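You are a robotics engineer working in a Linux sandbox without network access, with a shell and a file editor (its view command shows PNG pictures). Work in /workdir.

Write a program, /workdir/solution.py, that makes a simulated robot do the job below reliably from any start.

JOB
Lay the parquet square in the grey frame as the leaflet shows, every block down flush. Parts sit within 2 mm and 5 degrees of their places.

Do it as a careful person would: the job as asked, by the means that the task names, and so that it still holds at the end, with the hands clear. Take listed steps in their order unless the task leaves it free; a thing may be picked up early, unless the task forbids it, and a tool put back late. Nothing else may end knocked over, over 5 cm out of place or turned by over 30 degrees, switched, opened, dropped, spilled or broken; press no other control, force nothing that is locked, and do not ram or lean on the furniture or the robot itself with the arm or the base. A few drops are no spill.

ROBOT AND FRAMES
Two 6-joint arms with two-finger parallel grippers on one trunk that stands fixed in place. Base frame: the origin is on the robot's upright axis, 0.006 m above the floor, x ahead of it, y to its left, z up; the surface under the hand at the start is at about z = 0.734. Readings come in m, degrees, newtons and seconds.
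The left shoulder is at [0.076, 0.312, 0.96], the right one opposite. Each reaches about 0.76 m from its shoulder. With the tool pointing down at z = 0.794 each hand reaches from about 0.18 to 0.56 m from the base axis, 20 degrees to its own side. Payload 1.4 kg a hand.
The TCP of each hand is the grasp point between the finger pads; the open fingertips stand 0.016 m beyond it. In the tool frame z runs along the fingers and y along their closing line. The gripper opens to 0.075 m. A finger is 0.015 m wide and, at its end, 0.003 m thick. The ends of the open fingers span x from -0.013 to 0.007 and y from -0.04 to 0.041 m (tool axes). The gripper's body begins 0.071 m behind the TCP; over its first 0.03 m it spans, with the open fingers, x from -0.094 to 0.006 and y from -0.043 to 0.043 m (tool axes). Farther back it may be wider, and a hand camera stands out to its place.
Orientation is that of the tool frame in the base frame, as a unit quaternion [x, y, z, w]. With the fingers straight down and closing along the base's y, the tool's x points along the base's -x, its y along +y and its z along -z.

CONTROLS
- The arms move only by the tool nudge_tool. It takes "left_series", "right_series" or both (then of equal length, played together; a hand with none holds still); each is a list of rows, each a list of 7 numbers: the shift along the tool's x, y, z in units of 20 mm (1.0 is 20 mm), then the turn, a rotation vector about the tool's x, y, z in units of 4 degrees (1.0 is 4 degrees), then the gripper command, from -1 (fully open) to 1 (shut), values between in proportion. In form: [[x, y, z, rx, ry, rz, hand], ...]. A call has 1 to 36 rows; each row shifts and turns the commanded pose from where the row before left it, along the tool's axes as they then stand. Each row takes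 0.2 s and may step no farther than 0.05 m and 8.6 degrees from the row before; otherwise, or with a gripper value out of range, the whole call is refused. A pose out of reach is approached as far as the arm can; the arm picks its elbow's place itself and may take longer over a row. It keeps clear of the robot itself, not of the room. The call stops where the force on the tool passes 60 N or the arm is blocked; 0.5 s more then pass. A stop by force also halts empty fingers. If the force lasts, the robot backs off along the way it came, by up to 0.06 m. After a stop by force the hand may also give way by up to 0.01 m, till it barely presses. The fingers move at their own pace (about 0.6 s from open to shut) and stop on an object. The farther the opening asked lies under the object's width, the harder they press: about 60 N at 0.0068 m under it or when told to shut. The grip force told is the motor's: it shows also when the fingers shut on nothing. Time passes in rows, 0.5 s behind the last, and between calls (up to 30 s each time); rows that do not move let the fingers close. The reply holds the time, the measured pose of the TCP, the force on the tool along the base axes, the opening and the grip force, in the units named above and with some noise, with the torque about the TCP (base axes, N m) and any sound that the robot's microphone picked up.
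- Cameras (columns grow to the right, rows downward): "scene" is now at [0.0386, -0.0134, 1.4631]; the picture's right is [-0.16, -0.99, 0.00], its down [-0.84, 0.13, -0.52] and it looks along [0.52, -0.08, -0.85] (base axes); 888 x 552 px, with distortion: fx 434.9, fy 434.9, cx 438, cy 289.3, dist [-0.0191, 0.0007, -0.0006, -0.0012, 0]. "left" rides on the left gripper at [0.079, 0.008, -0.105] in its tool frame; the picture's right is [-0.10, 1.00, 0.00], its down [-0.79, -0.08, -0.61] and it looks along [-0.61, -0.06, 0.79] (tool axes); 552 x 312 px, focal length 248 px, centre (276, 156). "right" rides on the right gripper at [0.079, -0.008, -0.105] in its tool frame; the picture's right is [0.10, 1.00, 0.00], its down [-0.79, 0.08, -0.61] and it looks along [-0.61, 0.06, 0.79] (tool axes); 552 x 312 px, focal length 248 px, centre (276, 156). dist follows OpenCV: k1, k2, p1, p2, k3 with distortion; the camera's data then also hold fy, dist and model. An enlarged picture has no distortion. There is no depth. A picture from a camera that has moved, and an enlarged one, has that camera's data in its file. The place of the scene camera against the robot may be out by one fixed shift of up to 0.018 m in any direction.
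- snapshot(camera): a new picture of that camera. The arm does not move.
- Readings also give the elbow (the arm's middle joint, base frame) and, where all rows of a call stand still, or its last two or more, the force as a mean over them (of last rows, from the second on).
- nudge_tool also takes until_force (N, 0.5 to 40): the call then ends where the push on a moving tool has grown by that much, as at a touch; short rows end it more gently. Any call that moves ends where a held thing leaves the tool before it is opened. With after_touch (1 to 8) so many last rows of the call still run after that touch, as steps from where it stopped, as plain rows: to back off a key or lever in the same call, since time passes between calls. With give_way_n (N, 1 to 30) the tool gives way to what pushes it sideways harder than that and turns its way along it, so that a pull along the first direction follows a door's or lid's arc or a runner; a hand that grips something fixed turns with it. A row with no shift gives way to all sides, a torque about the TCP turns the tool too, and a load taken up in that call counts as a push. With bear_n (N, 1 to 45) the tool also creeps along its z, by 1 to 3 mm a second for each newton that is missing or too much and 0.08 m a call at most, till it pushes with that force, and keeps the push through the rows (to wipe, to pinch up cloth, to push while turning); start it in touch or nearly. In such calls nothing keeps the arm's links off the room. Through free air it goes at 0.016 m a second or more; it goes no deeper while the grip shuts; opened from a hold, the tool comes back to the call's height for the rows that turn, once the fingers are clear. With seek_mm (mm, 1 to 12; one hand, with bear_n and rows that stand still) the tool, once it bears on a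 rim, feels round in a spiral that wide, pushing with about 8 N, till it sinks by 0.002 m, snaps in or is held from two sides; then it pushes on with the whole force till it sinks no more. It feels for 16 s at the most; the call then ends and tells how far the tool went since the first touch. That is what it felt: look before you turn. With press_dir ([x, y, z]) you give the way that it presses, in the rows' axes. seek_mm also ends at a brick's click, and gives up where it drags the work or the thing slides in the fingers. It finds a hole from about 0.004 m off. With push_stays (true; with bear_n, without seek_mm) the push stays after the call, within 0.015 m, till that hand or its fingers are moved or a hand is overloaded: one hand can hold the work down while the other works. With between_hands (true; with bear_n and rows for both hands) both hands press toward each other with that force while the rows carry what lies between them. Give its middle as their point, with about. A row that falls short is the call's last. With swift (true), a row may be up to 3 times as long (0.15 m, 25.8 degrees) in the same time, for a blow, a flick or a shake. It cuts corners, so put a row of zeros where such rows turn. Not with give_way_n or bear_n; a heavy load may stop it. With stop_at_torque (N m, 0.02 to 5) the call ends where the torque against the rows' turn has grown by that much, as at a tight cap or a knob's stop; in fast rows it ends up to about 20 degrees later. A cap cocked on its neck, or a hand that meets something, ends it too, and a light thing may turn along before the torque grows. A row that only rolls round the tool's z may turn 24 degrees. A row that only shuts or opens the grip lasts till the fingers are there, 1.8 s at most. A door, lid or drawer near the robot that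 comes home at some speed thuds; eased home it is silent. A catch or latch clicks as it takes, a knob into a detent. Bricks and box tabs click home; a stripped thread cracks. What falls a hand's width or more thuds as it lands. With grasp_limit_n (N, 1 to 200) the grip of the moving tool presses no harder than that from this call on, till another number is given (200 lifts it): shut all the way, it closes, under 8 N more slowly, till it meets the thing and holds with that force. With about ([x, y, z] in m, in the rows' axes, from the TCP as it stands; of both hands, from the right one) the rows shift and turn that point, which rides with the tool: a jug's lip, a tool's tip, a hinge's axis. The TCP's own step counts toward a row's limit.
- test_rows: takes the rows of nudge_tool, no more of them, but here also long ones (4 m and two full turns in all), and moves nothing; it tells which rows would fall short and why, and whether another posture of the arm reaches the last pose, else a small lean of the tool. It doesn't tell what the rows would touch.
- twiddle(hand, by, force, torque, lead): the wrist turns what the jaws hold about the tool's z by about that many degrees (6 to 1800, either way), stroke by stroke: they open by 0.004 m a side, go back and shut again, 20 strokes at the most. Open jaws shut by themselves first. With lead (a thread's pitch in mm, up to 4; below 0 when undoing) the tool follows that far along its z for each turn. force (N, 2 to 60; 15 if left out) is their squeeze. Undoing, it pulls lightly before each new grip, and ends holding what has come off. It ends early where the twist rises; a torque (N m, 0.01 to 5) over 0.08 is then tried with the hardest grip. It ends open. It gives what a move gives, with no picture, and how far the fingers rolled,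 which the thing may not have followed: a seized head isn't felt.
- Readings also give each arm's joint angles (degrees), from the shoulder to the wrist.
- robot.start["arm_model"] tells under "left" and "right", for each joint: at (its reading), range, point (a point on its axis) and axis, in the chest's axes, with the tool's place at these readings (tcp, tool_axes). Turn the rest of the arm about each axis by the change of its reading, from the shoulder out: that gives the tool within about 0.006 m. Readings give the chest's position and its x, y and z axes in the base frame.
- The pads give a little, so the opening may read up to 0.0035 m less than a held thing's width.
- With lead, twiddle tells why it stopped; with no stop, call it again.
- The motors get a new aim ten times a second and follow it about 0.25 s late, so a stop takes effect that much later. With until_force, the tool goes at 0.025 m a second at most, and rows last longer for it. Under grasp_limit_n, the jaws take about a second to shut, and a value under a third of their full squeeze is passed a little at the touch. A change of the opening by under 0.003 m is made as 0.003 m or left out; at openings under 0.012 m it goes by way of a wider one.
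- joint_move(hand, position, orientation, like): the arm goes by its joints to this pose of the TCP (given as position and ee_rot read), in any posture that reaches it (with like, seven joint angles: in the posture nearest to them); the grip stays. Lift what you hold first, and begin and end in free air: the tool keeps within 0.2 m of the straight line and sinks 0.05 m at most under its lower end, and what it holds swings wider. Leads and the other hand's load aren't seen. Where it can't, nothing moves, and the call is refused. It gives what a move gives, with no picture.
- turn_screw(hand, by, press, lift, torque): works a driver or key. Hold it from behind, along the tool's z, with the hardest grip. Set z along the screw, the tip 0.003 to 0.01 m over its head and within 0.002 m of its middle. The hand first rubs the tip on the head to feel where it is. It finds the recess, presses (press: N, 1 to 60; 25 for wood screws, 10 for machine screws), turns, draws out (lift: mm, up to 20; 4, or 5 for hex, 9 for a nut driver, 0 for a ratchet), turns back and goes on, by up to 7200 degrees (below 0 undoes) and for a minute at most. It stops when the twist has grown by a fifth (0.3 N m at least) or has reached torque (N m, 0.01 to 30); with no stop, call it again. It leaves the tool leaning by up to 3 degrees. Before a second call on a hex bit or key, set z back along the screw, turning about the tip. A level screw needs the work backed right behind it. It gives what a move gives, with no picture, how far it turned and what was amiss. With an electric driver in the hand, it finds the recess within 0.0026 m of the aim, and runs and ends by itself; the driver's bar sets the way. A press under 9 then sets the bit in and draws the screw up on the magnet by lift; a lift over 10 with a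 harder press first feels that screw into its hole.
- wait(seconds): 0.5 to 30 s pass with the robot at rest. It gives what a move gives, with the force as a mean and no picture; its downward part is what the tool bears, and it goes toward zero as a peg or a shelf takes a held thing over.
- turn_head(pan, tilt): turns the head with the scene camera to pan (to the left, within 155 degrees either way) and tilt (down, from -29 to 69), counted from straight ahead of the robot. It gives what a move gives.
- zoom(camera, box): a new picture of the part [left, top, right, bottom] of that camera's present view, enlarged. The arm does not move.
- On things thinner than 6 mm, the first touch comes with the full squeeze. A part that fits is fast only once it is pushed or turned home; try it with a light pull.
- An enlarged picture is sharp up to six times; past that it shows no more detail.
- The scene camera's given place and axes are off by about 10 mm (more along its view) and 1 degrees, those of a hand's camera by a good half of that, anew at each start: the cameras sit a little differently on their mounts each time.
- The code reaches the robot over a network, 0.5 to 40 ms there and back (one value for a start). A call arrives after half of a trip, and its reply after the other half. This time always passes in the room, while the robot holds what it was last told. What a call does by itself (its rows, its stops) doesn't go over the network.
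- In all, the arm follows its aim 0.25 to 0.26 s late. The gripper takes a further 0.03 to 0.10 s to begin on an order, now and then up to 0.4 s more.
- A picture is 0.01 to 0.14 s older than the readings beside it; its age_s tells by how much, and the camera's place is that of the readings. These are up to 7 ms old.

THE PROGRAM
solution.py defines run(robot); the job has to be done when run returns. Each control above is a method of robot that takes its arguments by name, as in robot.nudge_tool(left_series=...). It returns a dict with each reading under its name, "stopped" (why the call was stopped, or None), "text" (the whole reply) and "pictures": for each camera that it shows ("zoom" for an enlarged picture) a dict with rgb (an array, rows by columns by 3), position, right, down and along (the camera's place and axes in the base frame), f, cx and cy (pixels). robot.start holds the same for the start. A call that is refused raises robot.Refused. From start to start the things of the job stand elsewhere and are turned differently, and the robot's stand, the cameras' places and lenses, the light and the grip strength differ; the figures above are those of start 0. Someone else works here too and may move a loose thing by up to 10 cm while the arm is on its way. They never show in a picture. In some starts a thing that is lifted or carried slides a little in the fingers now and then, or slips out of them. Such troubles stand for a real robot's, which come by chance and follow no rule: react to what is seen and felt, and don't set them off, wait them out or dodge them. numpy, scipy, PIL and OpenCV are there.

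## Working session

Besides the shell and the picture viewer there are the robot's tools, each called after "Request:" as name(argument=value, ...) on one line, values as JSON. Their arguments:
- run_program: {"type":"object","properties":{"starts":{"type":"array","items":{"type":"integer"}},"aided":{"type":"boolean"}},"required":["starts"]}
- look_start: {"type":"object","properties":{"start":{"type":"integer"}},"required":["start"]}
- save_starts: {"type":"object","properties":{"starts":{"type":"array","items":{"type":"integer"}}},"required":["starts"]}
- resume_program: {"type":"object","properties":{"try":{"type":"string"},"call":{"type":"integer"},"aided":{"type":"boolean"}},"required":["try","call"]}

Start 0 reads:
time_s: 0.0
left_position: [0.2455, 0.4849, 1.0024]
left_ee_rot: [-0.003, 1.0, 0.004, -0.001]
left_ft_force: [0.1, 0.6, 0.3]
left_moment: [0.0, -0.02, -0.01]
left_finger_gap: 0.075
left_finger_force: 0.3
left_joint angles: [-38.7, 4.8, 0.0, 94.5, 80.4, 90.5, -38.4]
left_elbow: [0.093, 0.3258, 1.223]
right_position: [0.2595, -0.0846, 0.989]
right_ee_rot: [-0.001, 1.0, 0.005, 0.002]
right_ft_force: [-0.4, 0.4, -0.7]
right_moment: [-0.02, -0.02, -0.04]
right_finger_gap: 0.075
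right_finger_force: 0.0
right_joint angles: [41.3, 11.2, 0.0, 90.3, 78.1, 89.7, 41.3]
right_elbow: [0.1131, -0.2529, 1.2191]
chest position: [-0.0, -0.0001, 0.96]
chest axes: [[1.0, -0.0005, 0.0], [0.0005, 1.0, 0.0], [0.0, 0.0, 1.0]]
head pan, tilt: [-8.9, 58.5]
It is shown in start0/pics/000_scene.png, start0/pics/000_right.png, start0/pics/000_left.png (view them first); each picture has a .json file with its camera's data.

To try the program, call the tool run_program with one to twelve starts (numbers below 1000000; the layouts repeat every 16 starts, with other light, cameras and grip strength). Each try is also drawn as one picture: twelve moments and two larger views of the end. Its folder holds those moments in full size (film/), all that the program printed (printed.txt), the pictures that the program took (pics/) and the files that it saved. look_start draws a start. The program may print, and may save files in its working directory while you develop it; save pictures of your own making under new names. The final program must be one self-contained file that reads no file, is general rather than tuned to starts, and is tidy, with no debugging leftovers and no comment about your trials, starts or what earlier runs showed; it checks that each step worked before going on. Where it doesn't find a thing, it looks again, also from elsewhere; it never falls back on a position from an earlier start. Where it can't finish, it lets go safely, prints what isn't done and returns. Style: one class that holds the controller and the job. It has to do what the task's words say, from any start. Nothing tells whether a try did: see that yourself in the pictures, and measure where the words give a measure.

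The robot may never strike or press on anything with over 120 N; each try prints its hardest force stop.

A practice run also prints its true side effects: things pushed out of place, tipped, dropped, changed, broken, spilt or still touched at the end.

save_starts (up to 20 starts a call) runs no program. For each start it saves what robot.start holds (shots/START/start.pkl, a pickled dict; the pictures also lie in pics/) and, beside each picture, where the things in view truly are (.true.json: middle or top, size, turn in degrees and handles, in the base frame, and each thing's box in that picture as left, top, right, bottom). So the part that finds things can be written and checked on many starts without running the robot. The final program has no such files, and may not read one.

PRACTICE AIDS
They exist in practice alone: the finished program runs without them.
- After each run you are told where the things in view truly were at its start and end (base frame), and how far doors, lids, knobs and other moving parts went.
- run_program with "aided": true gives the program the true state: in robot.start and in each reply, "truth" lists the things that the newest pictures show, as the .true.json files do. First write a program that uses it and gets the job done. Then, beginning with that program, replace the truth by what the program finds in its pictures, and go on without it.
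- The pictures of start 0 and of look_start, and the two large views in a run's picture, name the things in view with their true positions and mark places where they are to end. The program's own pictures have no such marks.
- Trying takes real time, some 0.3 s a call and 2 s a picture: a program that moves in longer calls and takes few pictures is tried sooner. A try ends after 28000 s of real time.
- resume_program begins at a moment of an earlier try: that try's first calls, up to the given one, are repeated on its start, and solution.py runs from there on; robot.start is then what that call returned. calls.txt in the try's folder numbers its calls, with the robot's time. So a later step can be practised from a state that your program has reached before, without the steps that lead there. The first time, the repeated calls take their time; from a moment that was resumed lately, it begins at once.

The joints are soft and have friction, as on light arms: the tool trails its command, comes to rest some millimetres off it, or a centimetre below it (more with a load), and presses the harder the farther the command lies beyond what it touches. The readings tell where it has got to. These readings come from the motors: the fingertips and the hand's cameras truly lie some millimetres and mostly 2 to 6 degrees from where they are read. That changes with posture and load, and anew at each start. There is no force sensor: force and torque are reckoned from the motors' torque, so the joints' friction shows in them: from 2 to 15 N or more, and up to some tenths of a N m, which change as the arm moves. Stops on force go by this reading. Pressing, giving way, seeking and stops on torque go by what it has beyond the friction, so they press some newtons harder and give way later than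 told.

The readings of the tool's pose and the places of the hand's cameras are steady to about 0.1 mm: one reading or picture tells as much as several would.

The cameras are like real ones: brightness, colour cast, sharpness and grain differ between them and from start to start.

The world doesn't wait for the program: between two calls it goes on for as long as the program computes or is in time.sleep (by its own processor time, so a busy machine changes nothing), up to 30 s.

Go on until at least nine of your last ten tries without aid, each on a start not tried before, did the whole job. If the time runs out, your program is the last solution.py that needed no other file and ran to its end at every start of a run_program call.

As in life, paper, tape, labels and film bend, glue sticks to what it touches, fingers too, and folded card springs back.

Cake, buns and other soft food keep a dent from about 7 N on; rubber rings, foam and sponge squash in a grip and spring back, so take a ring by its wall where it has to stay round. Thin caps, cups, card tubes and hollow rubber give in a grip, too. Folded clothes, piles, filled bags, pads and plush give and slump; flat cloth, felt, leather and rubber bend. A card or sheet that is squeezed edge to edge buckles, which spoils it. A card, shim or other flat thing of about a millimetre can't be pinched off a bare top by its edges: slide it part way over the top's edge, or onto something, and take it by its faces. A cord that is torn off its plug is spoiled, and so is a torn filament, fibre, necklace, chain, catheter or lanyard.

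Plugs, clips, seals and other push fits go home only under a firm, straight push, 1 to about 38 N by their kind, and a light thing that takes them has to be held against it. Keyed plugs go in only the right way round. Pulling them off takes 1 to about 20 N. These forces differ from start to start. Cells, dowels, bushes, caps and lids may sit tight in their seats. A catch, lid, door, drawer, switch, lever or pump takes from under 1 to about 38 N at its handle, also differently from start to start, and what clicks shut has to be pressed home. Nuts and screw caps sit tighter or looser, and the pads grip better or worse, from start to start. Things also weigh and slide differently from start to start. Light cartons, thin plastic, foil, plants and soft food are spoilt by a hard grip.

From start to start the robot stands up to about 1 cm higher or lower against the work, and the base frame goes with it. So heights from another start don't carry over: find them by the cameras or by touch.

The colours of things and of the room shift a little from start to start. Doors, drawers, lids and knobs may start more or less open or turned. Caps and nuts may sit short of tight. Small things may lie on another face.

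```bash
cd /workdir; ls -laR . | head -50; for f in start0/pics/*.json; do echo $f; cat $f; echo; done; nproc; free -g
```

```text
.:
total 16
drwxr-xr-x  4 agent agent 4096 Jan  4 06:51 .
drwxr-xr-x 22 root  root  4096 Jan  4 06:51 ..
drwxr-xr-x  2 agent agent 4096 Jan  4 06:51 pics
drwxr-xr-x  3 agent agent 4096 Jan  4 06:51 start0

./pics:
total 8
drwxr-xr-x 2 agent agent 4096 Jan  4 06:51 .
drwxr-xr-x 4 agent agent 4096 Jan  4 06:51 ..

./start0:
total 12
drwxr-xr-x 3 agent agent 4096 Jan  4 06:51 .
drwxr-xr-x 4 agent agent 4096 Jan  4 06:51 ..
drwxr-xr-x 2 agent agent 4096 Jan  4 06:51 pics

./start0/pics:
total 1244
drwxr-xr-x 2 agent agent   4096 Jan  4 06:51 .
drwxr-xr-x 3 agent agent   4096 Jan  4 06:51 ..
-rw-r--r-- 1 agent agent    198 Jan  1  1970 000_left.json
-rw-r--r-- 1 agent agent 286096 Jan  1  1970 000_left.png
-rw-r--r-- 1 agent agent    197 Jan  1  1970 000_right.json
-rw-r--r-- 1 agent agent 286045 Jan  1  1970 000_right.png
-rw-r--r-- 1 agent agent    277 Jan  1  1970 000_scene.json
-rw-r--r-- 1 agent agent 676338 Jan  1  1970 000_scene.png
start0/pics/000_left.json
{"position": [0.1669, 0.4908, 1.1083], "right": [0.0913, 0.9957, 0.0098], "down": [0.7884, -0.0783, 0.6102], "along": [0.6084, -0.048, -0.7922], "f": 248.4, "cx": 276.0, "cy": 156.0, "age_s": 0.039}
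start0/pics/000_right.json
{"position": [0.1798, -0.094, 1.0931], "right": [-0.0999, 0.995, 0.0105], "down": [0.7854, 0.0724, 0.6147], "along": [0.6109, 0.0696, -0.7887], "f": 248.4, "cx": 276.0, "cy": 156.0, "age_s": 0.054}
start0/pics/000_scene.json
{"position": [0.0386, -0.0134, 1.4631], "right": [-0.156, -0.9878, 0.0], "down": [-0.842, 0.133, -0.5228], "along": [0.5164, -0.0816, -0.8524], "f": 434.9, "cx": 438.0, "cy": 289.3, "fy": 434.9, "dist": [-0.0191, 0.0007, -0.0006, -0.0012, 0], "model": "radial", "age_s": 0.039}
2
               total        used        free      shared  buff/cache   available
Mem:               3           0           3           0           0           3
Swap:              0           0           0
```

View /workdir/start0/pics/000_scene.png

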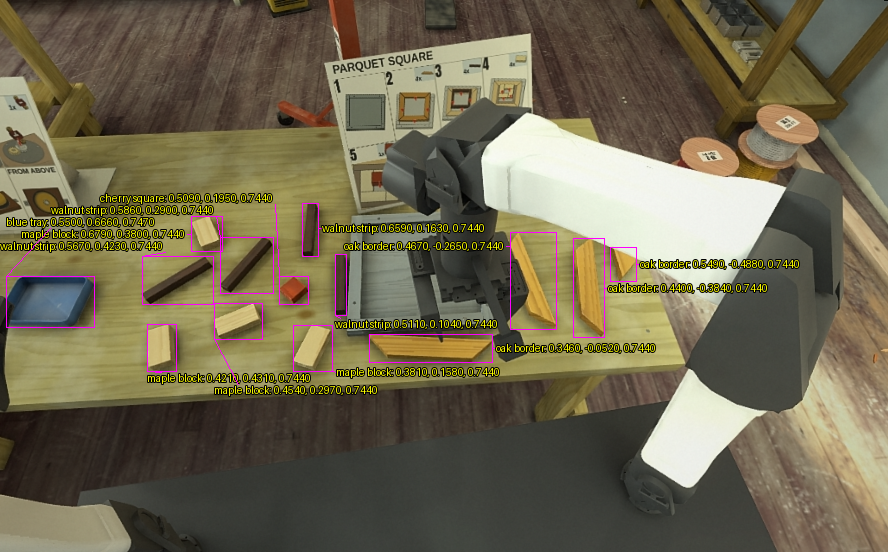

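View /workdir/start0/pics/000_right.png

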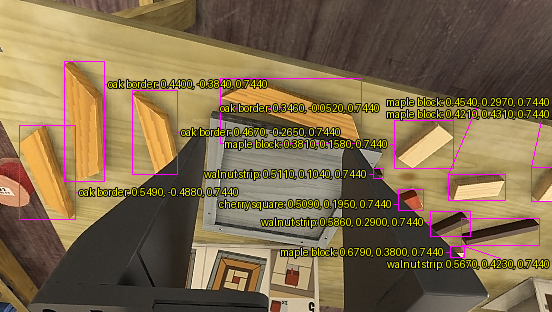

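View /workdir/start0/pics/000_left.png

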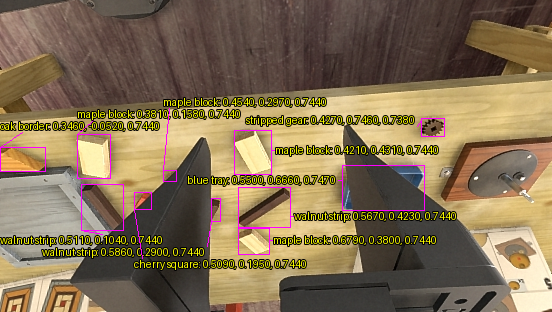

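Request:
save_starts(starts=[0,1,2,3,4,5,6,7,8,9,10,11,12,13,14,15])

```text
shots/0: start.pkl, pics/000_scene.true.json, pics/000_right.true.json, pics/000_left.true.json
shots/1: start.pkl, pics/000_scene.true.json, pics/000_right.true.json, pics/000_left.true.json
shots/2: start.pkl, pics/000_scene.true.json, pics/000_right.true.json, pics/000_left.true.json
shots/3: start.pkl, pics/000_scene.true.json, pics/000_right.true.json, pics/000_left.true.json
shots/4: start.pkl, pics/000_scene.true.json, pics/000_right.true.json, pics/000_left.true.json
shots/5: start.pkl, pics/000_scene.true.json, pics/000_right.true.json, pics/000_left.true.json
shots/6: start.pkl, pics/000_scene.true.json, pics/000_right.true.json, pics/000_left.true.json
shots/7: start.pkl, pics/000_scene.true.json, pics/000_right.true.json, pics/000_left.true.json
shots/8: start.pkl, pics/000_scene.true.json, pics/000_right.true.json, pics/000_left.true.json
shots/9: start.pkl, pics/000_scene.true.json, pics/000_right.true.json, pics/000_left.true.json
shots/10: start.pkl, pics/000_scene.true.json, pics/000_right.true.json, pics/000_left.true.json
shots/11: start.pkl, pics/000_scene.true.json, pics/000_right.true.json, pics/000_left.true.json
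shots/12: start.pkl, pics/000_scene.true.json, pics/000_right.true.json, pics/000_left.true.json
shots/13: start.pkl, pics/000_scene.true.json, pics/000_right.true.json, pics/000_left.true.json
shots/14: start.pkl, pics/000_scene.true.json, pics/000_right.true.json, pics/000_left.true.json
shots/15: start.pkl, pics/000_scene.true.json, pics/000_right.true.json, pics/000_left.true.json
```

Request:
look_start(start=1)

```text
time_s: 0.0
left_position: [0.2864, 0.4275, 0.9808]
left_ee_rot: [-0.001, 1.0, 0.001, -0.001]
left_ft_force: [-1.2, 0.0, -0.2]
left_moment: [-0.03, 0.01, 0.01]
left_finger_gap: 0.0751
left_finger_force: 0.0
left_joint angles: [-25.2, 5.8, 0.0, 98.3, 75.9, 90.1, -25.1]
left_elbow: [0.1019, 0.32, 1.223]
right_position: [0.3624, -0.2515, 0.9531]
right_ee_rot: [-0.001, 1.0, -0.006, 0.004]
right_ft_force: [0.0, 0.1, -0.1]
right_moment: [0.0, -0.01, -0.01]
right_finger_gap: 0.0751
right_finger_force: 0.0
right_joint angles: [8.3, 16.9, 0.0, 91.2, 71.5, 90.8, 8.2]
right_elbow: [0.1559, -0.2859, 1.2127]
chest position: [-0.0, -0.0002, 0.9601]
chest axes: [[1.0, 0.0, 0.0], [0.0, 1.0, 0.0], [0.0, 0.0, 1.0]]
head pan, tilt: [-15.4, 57.5]
pictures: runs/002_start1/pics/000_scene.png, runs/002_start1/pics/000_right.png, runs/002_start1/pics/000_left.png
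```

```bash
cd /workdir; cat shots/0/pics/000_scene.true.json; echo; ls shots/0/pics; python3 -c "
import pickle
d=pickle.load(open('shots/0/start.pkl','rb'))
for k,v in d.items():
    if k=='pictures':
        for c,p in v.items(): print(c,{kk:(vv if kk!='rgb' else vv.shape) for kk,vv in p.items()})
    else: print(k,':',v)
"; python3 -c "import cv2,scipy,numpy,sys;print(cv2.__version__,scipy.__version__,numpy.__version__,sys.version)"; pip list 2>/dev/null
```

```text
{"time_s": 0.0, "things": [{"name": "oak border", "centre": [0.346, -0.052, 0.744], "size": [0.227, 0.038, 0.019], "yaw": 79.0, "tilt": 0, "foot_top_z": [0.734, 0.753], "box": [369, 334, 492, 362]}, {"name": "oak border", "centre": [0.467, -0.265, 0.744], "size": [0.227, 0.038, 0.019], "yaw": 4.0, "tilt": 0, "foot_top_z": [0.734, 0.753], "box": [510, 232, 556, 329]}, {"name": "oak border", "centre": [0.44, -0.384, 0.744], "size": [0.227, 0.038, 0.019], "yaw": -14.0, "tilt": 0, "foot_top_z": [0.734, 0.753], "box": [573, 238, 604, 337]}, {"name": "oak border", "centre": [0.549, -0.488, 0.744], "size": [0.227, 0.038, 0.019], "yaw": 173.0, "tilt": 0, "foot_top_z": [0.734, 0.753], "box": [610, 247, 636, 281]}, {"name": "walnut strip", "centre": [0.659, 0.163, 0.744], "size": [0.133, 0.019, 0.019], "yaw": -5.0, "tilt": 0, "foot_top_z": [0.734, 0.753], "box": [302, 203, 318, 256]}, {"name": "walnut strip", "centre": [0.511, 0.104, 0.744], "size": [0.133, 0.019, 0.019], "yaw": -2.0, "tilt": 0, "foot_top_z": [0.734, 0.753], "box": [335, 254, 346, 315]}, {"name": "walnut strip", "centre": [0.586, 0.29, 0.744], "size": [0.133, 0.019, 0.019], "yaw": -36.0, "tilt": 0, "foot_top_z": [0.734, 0.753], "box": [220, 237, 273, 293]}, {"name": "walnut strip", "centre": [0.567, 0.423, 0.744], "size": [0.133, 0.019, 0.019], "yaw":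 124.0, "tilt": 0, "foot_top_z": [0.734, 0.753], "box": [142, 256, 213, 304]}, {"name": "maple block", "centre": [0.381, 0.158, 0.744], "size": [0.076, 0.038, 0.019], "yaw": 154.0, "tilt": 0, "foot_top_z": [0.734, 0.753], "box": [293, 325, 332, 371]}, {"name": "maple block", "centre": [0.421, 0.431, 0.744], "size": [0.076, 0.038, 0.019], "yaw": 12.0, "tilt": 0, "foot_top_z": [0.734, 0.753], "box": [147, 324, 176, 371]}, {"name": "maple block", "centre": [0.679, 0.38, 0.744], "size": [0.076, 0.038, 0.019], "yaw": -158.0, "tilt": 0, "foot_top_z": [0.734, 0.753], "box": [191, 216, 222, 251]}, {"name": "maple block", "centre": [0.454, 0.297, 0.744], "size": [0.076, 0.038, 0.019], "yaw": 109.0, "tilt": 0, "foot_top_z": [0.734, 0.753], "box": [214, 303, 262, 339]}, {"name": "cherry square", "centre": [0.509, 0.195, 0.744], "size": [0.038, 0.038, 0.019], "yaw": 42.0, "tilt": 0, "foot_top_z": [0.734, 0.753], "box": [279, 276, 308, 304]}, {"name": "stripped gear", "centre": [0.427, 0.746, 0.738], "size": [0.036, 0.036, 0.008], "yaw": -65.0, "tilt": 0, "foot_top_z": [0.734, 0.742]}, {"name": "blue tray", "centre": [0.55, 0.666, 0.747], "size": [0.14, 0.1, 0.025], "yaw": -99.0, "tilt": 0, "foot_top_z": [0.734, 0.759], "box": [6, 276, 94, 327]}]}
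000_left.json
000_left.png
000_left.true.json
000_right.json
000_right.png
000_right.true.json
000_scene.json
000_scene.png
000_scene.true.json
stopped : None
text : time_s: 0.0
left_position: [0.2455, 0.4849, 1.0024]
left_ee_rot: [-0.003, 1.0, 0.004, -0.001]
left_ft_force: [0.1, 0.6, 0.3]
left_moment: [0.0, -0.02, -0.01]
left_finger_gap: 0.075
left_finger_force: 0.3
left_joint angles: [-38.7, 4.8, 0.0, 94.5, 80.4, 90.5, -38.4]
left_elbow: [0.093, 0.3258, 1.223]
right_position: [0.2595, -0.0846, 0.989]
right_ee_rot: [-0.001, 1.0, 0.005, 0.002]
right_ft_force: [-0.4, 0.4, -0.7]
right_moment: [-0.02, -0.02, -0.04]
right_finger_gap: 0.075
right_finger_force: 0.0
right_joint angles: [41.3, 11.2, 0.0, 90.3, 78.1, 89.7, 41.3]
right_elbow: [0.1131, -0.2529, 1.2191]
chest position: [-0.0, -0.0001, 0.96]
chest axes: [[1.0, -0.0005, 0.0], [0.0005, 1.0, 0.0], [0.0, 0.0, 1.0]]
head pan, tilt: [-8.9, 58.5]
time_s : 0.0
left_position : [0.2455, 0.4849, 1.0024]
left_ee_rot : [-0.003, 1.0, 0.004, -0.001]
left_ft_force : [0.1, 0.6, 0.3]
left_moment : [0.0, -0.02, -0.01]
left_finger_gap : 0.075
left_finger_force : 0.3
left_joint angles : [-38.7, 4.8, 0.0, 94.5, 80.4, 90.5, -38.4]
left_elbow : [0.093, 0.3258, 1.223]
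right_position : [0.2595, -0.0846, 0.989]
right_ee_rot : [-0.001, 1.0, 0.005, 0.002]
right_ft_force : [-0.4, 0.4, -0.7]
right_moment : [-0.02, -0.02, -0.04]
right_finger_gap : 0.075
right_finger_force : 0.0
right_joint angles : [41.3, 11.2, 0.0, 90.3, 78.1, 89.7, 41.3]
right_elbow : [0.1131, -0.2529, 1.2191]
chest position : [-0.0, -0.0001, 0.96]
chest axes : [[1.0, -0.0005, 0.0], [0.0005, 1.0, 0.0], [0.0, 0.0, 1.0]]
head pan, tilt : [-8.9, 58.5]
scene {'position': array([ 0.0386, -0.0134,  1.4631]), 'right': array([-0.156 , -0.9878,  0.    ]), 'down': array([-0.842 ,  0.133 , -0.5228]), 'along': array([ 0.5164, -0.0816, -0.8524]), 'f': 434.9, 'cx': 438.0, 'cy': 289.3, 'fy': 434.9, 'dist': array([-0.0191,  0.0007, -0.0006, -0.0012,  0.    ]), 'model': 'radial', 'age_s': 0.039, 'rgb': (552, 888, 3)}
right {'position': array([ 0.1798, -0.094 ,  1.0931]), 'right': array([-0.0999,  0.995 ,  0.0105]), 'down': array([0.7854, 0.0724, 0.6147]), 'along': array([ 0.6109,  0.0696, -0.7887]), 'f': 248.4, 'cx': 276.0, 'cy': 156.0, 'age_s': 0.054, 'rgb': (312, 552, 3)}
left {'position': array([0.1669, 0.4908, 1.1083]), 'right': array([0.0913, 0.9957, 0.0098]), 'down': array([ 0.7884, -0.0783,  0.6102]), 'along': array([ 0.6084, -0.048 , -0.7922]), 'f': 248.4, 'cx': 276.0, 'cy': 156.0, 'age_s': 0.039, 'rgb': (312, 552, 3)}
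arm_model : {'left': {'at': [-38.7, 4.84, 0.0, 94.48, 80.41, 90.47, -38.4], 'range': [[-148.0, 173.0], [-88.0, 118.0], [0.0, 0.0], [2.0, 175.0], [-88.0, 88.0], [2.0, 178.0], [-118.0, 118.0]], 'point': [[0.06, 0.3, -0.0409], [0.0756, 0.3125, 0.0], [0.0756, 0.3125, 0.0], [0.093, 0.3264, 0.2631], [0.2893, 0.4837, 0.2826], [0.3203, 0.5086, 0.2088], [0.2895, 0.4842, 0.1733]], 'axis': [[0.0, 0.0, -1.0], [-0.6253, 0.7804, 0.0], [0.0, 0.0, 0.0], [-0.6253, 0.7804, 0.0], [-0.6253, 0.7804, 0.0], [0.7804, 0.6253, 0.0048], [0.0014, -0.0094, 1.0]], 'slides': [False, False, False, False, False, False, False], 'tcp': [0.2453, 0.4852, 0.0424], 'tool_axes': [[-1.0, -0.0053, 0.0013], [-0.0053, 0.9999, 0.0094], [-0.0014, 0.0094, -1.0]]}, 'right': {'at': [41.34, 11.15, 0.0, 90.27, 78.06, 89.67, 41.26], 'range': [[-148.0, 173.0], [-88.0, 118.0], [0.0, 0.0], [2.0, 175.0], [-88.0, 88.0], [2.0, 178.0], [-118.0, 118.0]], 'point': [[0.06, -0.3, -0.0409], [0.075, -0.2868, 0.0], [0.075, -0.2868, 0.0], [0.1133, -0.253, 0.259], [0.3025, -0.0866, 0.2693], [0.3327, -0.0601, 0.1957], [0.3032, -0.0858, 0.16]], 'axis': [[0.0, 0.0, 1.0], [-0.6606, 0.7508, 0.0], [0.0, 0.0, 0.0], [-0.6606, 0.7508, 0.0], [-0.6606, 0.7508, 0.0], [-0.7508, -0.6605, -0.009], [0.0029, 0.0103, -0.9999]], 'slides': [False, False, False, False, False, False, False], 'tcp': [0.2595, -0.0845, 0.0289], 'tool_axes': [[-1.0, -0.0015, -0.0029], [-0.0015, 0.9999, 0.0103], [0.0029, 0.0103, -0.9999]]}}
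4.12.0 1.16.1 2.3.5 3.13.15 (main, Aug  5 2026, 12:25:43) [GCC 15.3.0]
```

View /workdir/runs/002_start1/pics/000_scene.png

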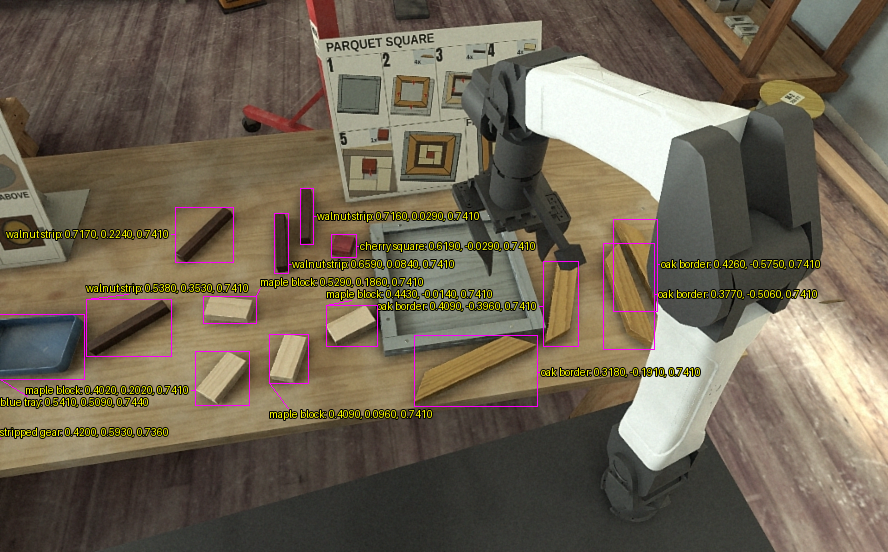

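```bash
cd /workdir; mkdir -p tmp; python3 -c "
import json,numpy as np,pickle
from PIL import Image
for s in range(16):
    seen={}
    for c in ['scene','left','right']:
        for t in json.load(open(f'shots/{s}/pics/000_{c}.true.json'))['things']:
            seen[(t['name'],tuple(t['centre']))]=t
    d=pickle.load(open(f'shots/{s}/start.pkl','rb'))
    print('start',s,d['head pan, tilt'],d['left_position'],d['right_position'],d['pictures']['scene']['f'],d['pictures']['left']['f'],d['pictures']['right']['f'])
    for t in seen.values(): print('  ',t['name'],t['centre'],t['size'],t['yaw'],t['tilt'],t['foot_top_z'])
for k in range(4):
    im=Image.new('RGB',(888*2,552*2))
    for i in range(4):
        d=pickle.load(open(f'shots/{k*4+i}/start.pkl','rb'))
        im.paste(Image.fromarray(d['pictures']['scene']['rgb']),((i%2)*888,(i//2)*552))
    im.save(f'tmp/m{k}.png')
" > tmp/all.txt; grep -v -e gear -e tray tmp/all.txt | awk '{print}' | head -120; grep start tmp/all.txt
```

```text
start 0 [-8.9, 58.5] [0.2455, 0.4849, 1.0024] [0.2595, -0.0846, 0.989] 434.9 248.4 248.4
   oak border [0.346, -0.052, 0.744] [0.227, 0.038, 0.019] 79.0 0 [0.734, 0.753]
   oak border [0.467, -0.265, 0.744] [0.227, 0.038, 0.019] 4.0 0 [0.734, 0.753]
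   oak border [0.44, -0.384, 0.744] [0.227, 0.038, 0.019] -14.0 0 [0.734, 0.753]
   oak border [0.549, -0.488, 0.744] [0.227, 0.038, 0.019] 173.0 0 [0.734, 0.753]
   walnut strip [0.659, 0.163, 0.744] [0.133, 0.019, 0.019] -5.0 0 [0.734, 0.753]
   walnut strip [0.511, 0.104, 0.744] [0.133, 0.019, 0.019] -2.0 0 [0.734, 0.753]
   walnut strip [0.586, 0.29, 0.744] [0.133, 0.019, 0.019] -36.0 0 [0.734, 0.753]
   walnut strip [0.567, 0.423, 0.744] [0.133, 0.019, 0.019] 124.0 0 [0.734, 0.753]
   maple block [0.381, 0.158, 0.744] [0.076, 0.038, 0.019] 154.0 0 [0.734, 0.753]
   maple block [0.421, 0.431, 0.744] [0.076, 0.038, 0.019] 12.0 0 [0.734, 0.753]
   maple block [0.679, 0.38, 0.744] [0.076, 0.038, 0.019] -158.0 0 [0.734, 0.753]
   maple block [0.454, 0.297, 0.744] [0.076, 0.038, 0.019] 109.0 0 [0.734, 0.753]
   cherry square [0.509, 0.195, 0.744] [0.038, 0.038, 0.019] 42.0 0 [0.734, 0.753]
start 1 [-15.4, 57.5] [0.2864, 0.4275, 0.9808] [0.3624, -0.2515, 0.9531] 484.6 248.4 248.4
   oak border [0.318, -0.191, 0.741] [0.227, 0.038, 0.019] -79.0 0 [0.732, 0.751]
   oak border [0.409, -0.396, 0.741] [0.227, 0.038, 0.019] 150.0 0 [0.732, 0.751]
   oak border [0.377, -0.506, 0.741] [0.227, 0.038, 0.019] -10.0 0 [0.732, 0.751]
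   oak border [0.426, -0.575, 0.741] [0.227, 0.038, 0.019] 175.0 0 [0.732, 0.751]
   walnut strip [0.716, 0.029, 0.741] [0.133, 0.019, 0.019] 171.0 0 [0.732, 0.751]
   walnut strip [0.659, 0.084, 0.741] [0.133, 0.019, 0.019] -4.0 0 [0.732, 0.751]
   walnut strip [0.538, 0.353, 0.741] [0.133, 0.019, 0.019] 115.0 0 [0.732, 0.751]
   walnut strip [0.717, 0.224, 0.741] [0.133, 0.019, 0.019] -43.0 0 [0.732, 0.751]
   maple block [0.443, -0.014, 0.741] [0.076, 0.038, 0.019] -73.0 0 [0.732, 0.751]
   maple block [0.529, 0.186, 0.741] [0.076, 0.038, 0.019] 69.0 0 [0.732, 0.751]
   maple block [0.409, 0.096, 0.741] [0.076, 0.038, 0.019] -25.0 0 [0.732, 0.751]
   maple block [0.402, 0.202, 0.741] [0.076, 0.038, 0.019] -43.0 0 [0.732, 0.751]
   cherry square [0.619, -0.029, 0.741] [0.038, 0.038, 0.019] 65.0 0 [0.732, 0.751]
start 2 [13.7, 65.2] [0.3299, 0.3208, 0.9681] [0.3038, -0.3847, 0.9885] 436.3 248.4 248.4
   oak border [0.457, -0.027, 0.755] [0.227, 0.038, 0.019] 16.0 0 [0.746, 0.765]
   oak border [0.479, -0.108, 0.755] [0.227, 0.038, 0.019] 19.0 0 [0.746, 0.765]
   oak border [0.587, -0.168, 0.755] [0.227, 0.038, 0.019] 15.0 0 [0.746, 0.765]
   oak border [0.586, -0.251, 0.755] [0.227, 0.038, 0.019] 20.0 0 [0.746, 0.765]
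   walnut strip [0.583, 0.464, 0.755] [0.133, 0.019, 0.019] -38.0 0 [0.746, 0.765]
   walnut strip [0.448, 0.722, 0.755] [0.133, 0.019, 0.019] 93.0 0 [0.746, 0.765]
   walnut strip [0.461, 0.591, 0.755] [0.133, 0.019, 0.019] 21.0 0 [0.746, 0.765]
   walnut strip [0.292, 0.574, 0.755] [0.133, 0.019, 0.019] -102.0 0 [0.746, 0.765]
   maple block [0.245, 0.319, 0.755] [0.076, 0.038, 0.019] -106.0 0 [0.746, 0.765]
   maple block [0.379, 0.343, 0.755] [0.076, 0.038, 0.019] 14.0 0 [0.746, 0.765]
   maple block [0.349, 0.464, 0.755] [0.076, 0.038, 0.019] -5.0 0 [0.746, 0.765]
   maple block [0.213, 0.457, 0.755] [0.076, 0.038, 0.019] -114.0 0 [0.746, 0.765]
   cherry square [0.279, 0.141, 0.755] [0.038, 0.038, 0.019] 165.0 0 [0.746, 0.765]
start 3 [-12.1, 60.8] [0.3015, 0.3943, 0.9661] [0.2982, -0.2572, 1.0007] 446.8 248.4 248.4
   oak border [0.367, -0.355, 0.758] [0.227, 0.038, 0.019] 169.0 0 [0.748, 0.767]
   oak border [0.407, -0.446, 0.758] [0.227, 0.038, 0.019] -3.0 0 [0.748, 0.767]
   oak border [0.421, -0.512, 0.758] [0.227, 0.038, 0.019] -8.0 0 [0.748, 0.767]
   oak border [0.312, -0.564, 0.758] [0.227, 0.038, 0.019] -9.0 0 [0.748, 0.767]
   walnut strip [0.48, 0.103, 0.758] [0.133, 0.019, 0.019] 156.0 0 [0.748, 0.767]
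   walnut strip [0.644, 0.218, 0.758] [0.133, 0.019, 0.019] 136.0 0 [0.748, 0.767]
   walnut strip [0.495, 0.176, 0.758] [0.133, 0.019, 0.019] -2.0 0 [0.748, 0.767]
   walnut strip [0.416, 0.277, 0.758] [0.133, 0.019, 0.019] 0.0 0 [0.748, 0.767]
   maple block [0.314, 0.008, 0.758] [0.076, 0.038, 0.019] -164.0 0 [0.748, 0.767]
   maple block [0.334, 0.088, 0.758] [0.076, 0.038, 0.019] -15.0 0 [0.748, 0.767]
   maple block [0.338, 0.364, 0.758] [0.076, 0.038, 0.019] 4.0 0 [0.748, 0.767]
   maple block [0.344, 0.217, 0.758] [0.076, 0.038, 0.019] -14.0 0 [0.748, 0.767]
   cherry square [0.604, 0.01, 0.758] [0.038, 0.038, 0.019] 115.0 0 [0.748, 0.767]
start 4 [2.0, 48.8] [0.2721, 0.4453, 0.9995] [0.3496, -0.1858, 0.9565] 378.4 248.4 248.4
   oak border [0.507, -0.274, 0.745] [0.227, 0.038, 0.019] -11.0 0 [0.735, 0.754]
   oak border [0.524, -0.362, 0.745] [0.227, 0.038, 0.019] 2.0 0 [0.735, 0.754]
   oak border [0.477, -0.422, 0.745] [0.227, 0.038, 0.019] 0.0 0 [0.735, 0.754]
   oak border [0.418, -0.518, 0.745] [0.227, 0.038, 0.019] -1.0 0 [0.735, 0.754]
   walnut strip [0.465, 0.08, 0.745] [0.133, 0.019, 0.019] -9.0 0 [0.735, 0.754]
   walnut strip [0.639, 0.229, 0.745] [0.133, 0.019, 0.019] -175.0 0 [0.735, 0.754]
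   walnut strip [0.672, 0.273, 0.745] [0.133, 0.019, 0.019] 178.0 0 [0.735, 0.754]
   walnut strip [0.49, 0.309, 0.745] [0.133, 0.019, 0.019] 16.0 0 [0.735, 0.754]
   maple block [0.318, -0.132, 0.745] [0.076, 0.038, 0.019] -117.0 0 [0.735, 0.754]
   maple block [0.338, 0.208, 0.745] [0.076, 0.038, 0.019] 35.0 0 [0.735, 0.754]
   maple block [0.542, 0.427, 0.745] [0.076, 0.038, 0.019] 160.0 0 [0.735, 0.754]
   maple block [0.371, 0.418, 0.745] [0.076, 0.038, 0.019] 140.0 0 [0.735, 0.754]
   cherry square [0.51, 0.158, 0.745] [0.038, 0.038, 0.019] 54.0 0 [0.735, 0.754]
start 5 [-5.6, 59.0] [0.2842, 0.4263, 0.9601] [0.3499, -0.1838, 0.9629] 453.9 248.4 248.4
   oak border [0.383, -0.318, 0.751] [0.227, 0.038, 0.019] 9.0 0 [0.742, 0.761]
   oak border [0.453, -0.417, 0.751] [0.227, 0.038, 0.019] -3.0 0 [0.742, 0.761]
   oak border [0.433, -0.475, 0.751] [0.227, 0.038, 0.019] -6.0 0 [0.742, 0.761]
   oak border [0.428, -0.54, 0.751] [0.227, 0.038, 0.019] -6.0 0 [0.742, 0.761]
   walnut strip [0.582, 0.064, 0.751] [0.133, 0.019, 0.019] -58.0 0 [0.742, 0.761]
   walnut strip [0.592, 0.166, 0.751] [0.133, 0.019, 0.019] 3.0 0 [0.742, 0.761]
   walnut strip [0.594, 0.243, 0.751] [0.133, 0.019, 0.019] -1.0 0 [0.742, 0.761]
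   walnut strip [0.555, 0.334, 0.751] [0.133, 0.019, 0.019] -172.0 0 [0.742, 0.761]
   maple block [0.319, 0.04, 0.751] [0.076, 0.038, 0.019] -105.0 0 [0.742, 0.761]
   maple block [0.406, 0.274, 0.751] [0.076, 0.038, 0.019] -21.0 0 [0.742, 0.761]
   maple block [0.355, 0.421, 0.751] [0.076, 0.038, 0.019] 135.0 0 [0.742, 0.761]
   maple block [0.333, 0.132, 0.751] [0.076, 0.038, 0.019] -158.0 0 [0.742, 0.761]
   cherry square [0.481, 0.032, 0.751] [0.038, 0.038, 0.019] -132.0 0 [0.742, 0.761]
   leaflet [0.748, -0.211, 0.874] [0.42, 0.193, 0.265] -93.0 0 [0.742, 1.007]
start 6 [-20.2, 65.4] [0.2953, 0.4096, 0.9743] [0.2821, -0.1791, 1.0167] 427.2 248.4 248.4
   oak border [0.346, -0.351, 0.743] [0.227, 0.038, 0.019] 7.0 0 [0.734, 0.753]
   oak border [0.386, -0.446, 0.743] [0.227, 0.038, 0.019] -5.0 0 [0.734, 0.753]
   oak border [0.37, -0.509, 0.743] [0.227, 0.038, 0.019] -8.0 0 [0.734, 0.753]
   oak border [0.374, -0.597, 0.743] [0.227, 0.038, 0.019] -4.0 0 [0.734, 0.753]
   walnut strip [0.57, 0.087, 0.743] [0.133, 0.019, 0.019] -9.0 0 [0.734, 0.753]
   walnut strip [0.422, 0.022, 0.743] [0.133, 0.019, 0.019] -11.0 0 [0.734, 0.753]
   walnut strip [0.319, 0.183, 0.743] [0.133, 0.019, 0.019] 18.0 0 [0.734, 0.753]
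   walnut strip [0.607, 0.278, 0.743] [0.133, 0.019, 0.019] 115.0 0 [0.734, 0.753]
   maple block [0.287, -0.016, 0.743] [0.076, 0.038, 0.019] -127.0 0 [0.734, 0.753]
   maple block [0.452, 0.298, 0.743] [0.076, 0.038, 0.019] 47.0 0 [0.734, 0.753]
   maple block [0.355, 0.283, 0.743] [0.076, 0.038, 0.019] -103.0 0 [0.734, 0.753]
   maple block [0.341, 0.099, 0.743] [0.076, 0.038, 0.019] -9.0 0 [0.734, 0.753]
   cherry square [0.564, 0.028, 0.743] [0.038, 0.038, 0.019] -176.0 0 [0.734, 0.753]
start 7 [5.5, 61.8] [0.2762, 0.4428, 0.9694] [0.3057, -0.1325, 0.9701] 363.8 248.4 248.4
   oak border [0.513, -0.228, 0.758] [0.227, 0.038, 0.019] 22.0 0 [0.749, 0.768]
   oak border [0.55, -0.32, 0.758] [0.227, 0.038, 0.019] 10.0 0 [0.749, 0.768]
   oak border [0.568, -0.384, 0.758] [0.227, 0.038, 0.019] 14.0 0 [0.749, 0.768]
   oak border [0.591, -0.45, 0.758] [0.227, 0.038, 0.019] -173.0 0 [0.749, 0.768]
   walnut strip [0.451, 0.182, 0.758] [0.133, 0.019, 0.019] 119.0 0 [0.749, 0.768]
   walnut strip [0.582, 0.318, 0.758] [0.133, 0.019, 0.019] 33.0 0 [0.749, 0.768]
   walnut strip [0.325, 0.411, 0.758] [0.133, 0.019, 0.019] -171.0 0 [0.749, 0.768]
   walnut strip [0.338, 0.293, 0.758] [0.133, 0.019, 0.019] -159.0 0 [0.749, 0.768]
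   maple block [0.258, 0.174, 0.758] [0.076, 0.038, 0.019] -174.0 0 [0.749, 0.768]
   maple block [0.31, -0.095, 0.758] [0.076, 0.038, 0.019] 29.0 0 [0.749, 0.768]
   maple block [0.292, 0.051, 0.758] [0.076, 0.038, 0.019] -77.0 0 [0.749, 0.768]
   maple block [0.462, 0.454, 0.758] [0.076, 0.038, 0.019] -114.0 0 [0.749, 0.768]
   cherry square [0.372, 0.174, 0.758] [0.038, 0.038, 0.019] 161.0 0 [0.749, 0.768]
start 8 [3.4, 60.4] [0.3143, 0.2407, 1.0039] [0.2935, -0.4062, 0.9638] 391.3 248.4 248.4
   oak border [0.475, -0.131, 0.756] [0.227, 0.038, 0.019] 6.0 0 [0.747, 0.766]
   oak border [0.594, -0.205, 0.756] [0.227, 0.038, 0.019] 3.0 0 [0.747, 0.766]
   oak border [0.525, -0.295, 0.756] [0.227, 0.038, 0.019] 14.0 0 [0.747, 0.766]
   oak border [0.523, -0.377, 0.756] [0.227, 0.038, 0.019] -179.0 0 [0.747, 0.766]
   walnut strip [0.461, 0.224, 0.756] [0.133, 0.019, 0.019] 14.0 0 [0.747, 0.766]
   walnut strip [0.457, 0.367, 0.756] [0.133, 0.019, 0.019] 9.0 0 [0.747, 0.766]
start 0 [-8.9, 58.5] [0.2455, 0.4849, 1.0024] [0.2595, -0.0846, 0.989] 434.9 248.4 248.4
start 1 [-15.4, 57.5] [0.2864, 0.4275, 0.9808] [0.3624, -0.2515, 0.9531] 484.6 248.4 248.4
start 2 [13.7, 65.2] [0.3299, 0.3208, 0.9681] [0.3038, -0.3847, 0.9885] 436.3 248.4 248.4
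start 3 [-12.1, 60.8] [0.3015, 0.3943, 0.9661] [0.2982, -0.2572, 1.0007] 446.8 248.4 248.4
start 4 [2.0, 48.8] [0.2721, 0.4453, 0.9995] [0.3496, -0.1858, 0.9565] 378.4 248.4 248.4
start 5 [-5.6, 59.0] [0.2842, 0.4263, 0.9601] [0.3499, -0.1838, 0.9629] 453.9 248.4 248.4
start 6 [-20.2, 65.4] [0.2953, 0.4096, 0.9743] [0.2821, -0.1791, 1.0167] 427.2 248.4 248.4
start 7 [5.5, 61.8] [0.2762, 0.4428, 0.9694] [0.3057, -0.1325, 0.9701] 363.8 248.4 248.4
start 8 [3.4, 60.4] [0.3143, 0.2407, 1.0039] [0.2935, -0.4062, 0.9638] 391.3 248.4 248.4
start 9 [17.0, 68.2] [0.3165, 0.2297, 0.9907] [0.2864, -0.4236, 0.9543] 389.9 248.4 248.4
start 10 [7.6, 64.2] [0.3311, 0.2116, 0.9616] [0.288, -0.4199, 0.9588] 414.5 248.4 248.4
start 11 [-10.4, 60.8] [0.2778, 0.4406, 0.9626] [0.3276, -0.221, 0.9634] 389.0 248.4 248.4
start 12 [-11.6, 65.2] [0.2754, 0.4429, 0.9671] [0.3364, -0.2065, 0.9902] 459.1 248.4 248.4
start 13 [3.0, 51.1] [0.363, 0.3362, 0.9529] [0.2738, -0.0243, 0.9534] 377.9 248.4 248.4
start 14 [2.4, 64.2] [0.2977, 0.152, 1.0103] [0.303, -0.1354, 0.9695] 413.3 248.4 248.4
start 15 [2.4, 59.0] [0.2732, 0.4454, 0.9648] [0.2906, -0.1635, 1.0289] 435.3 248.4 248.4
```

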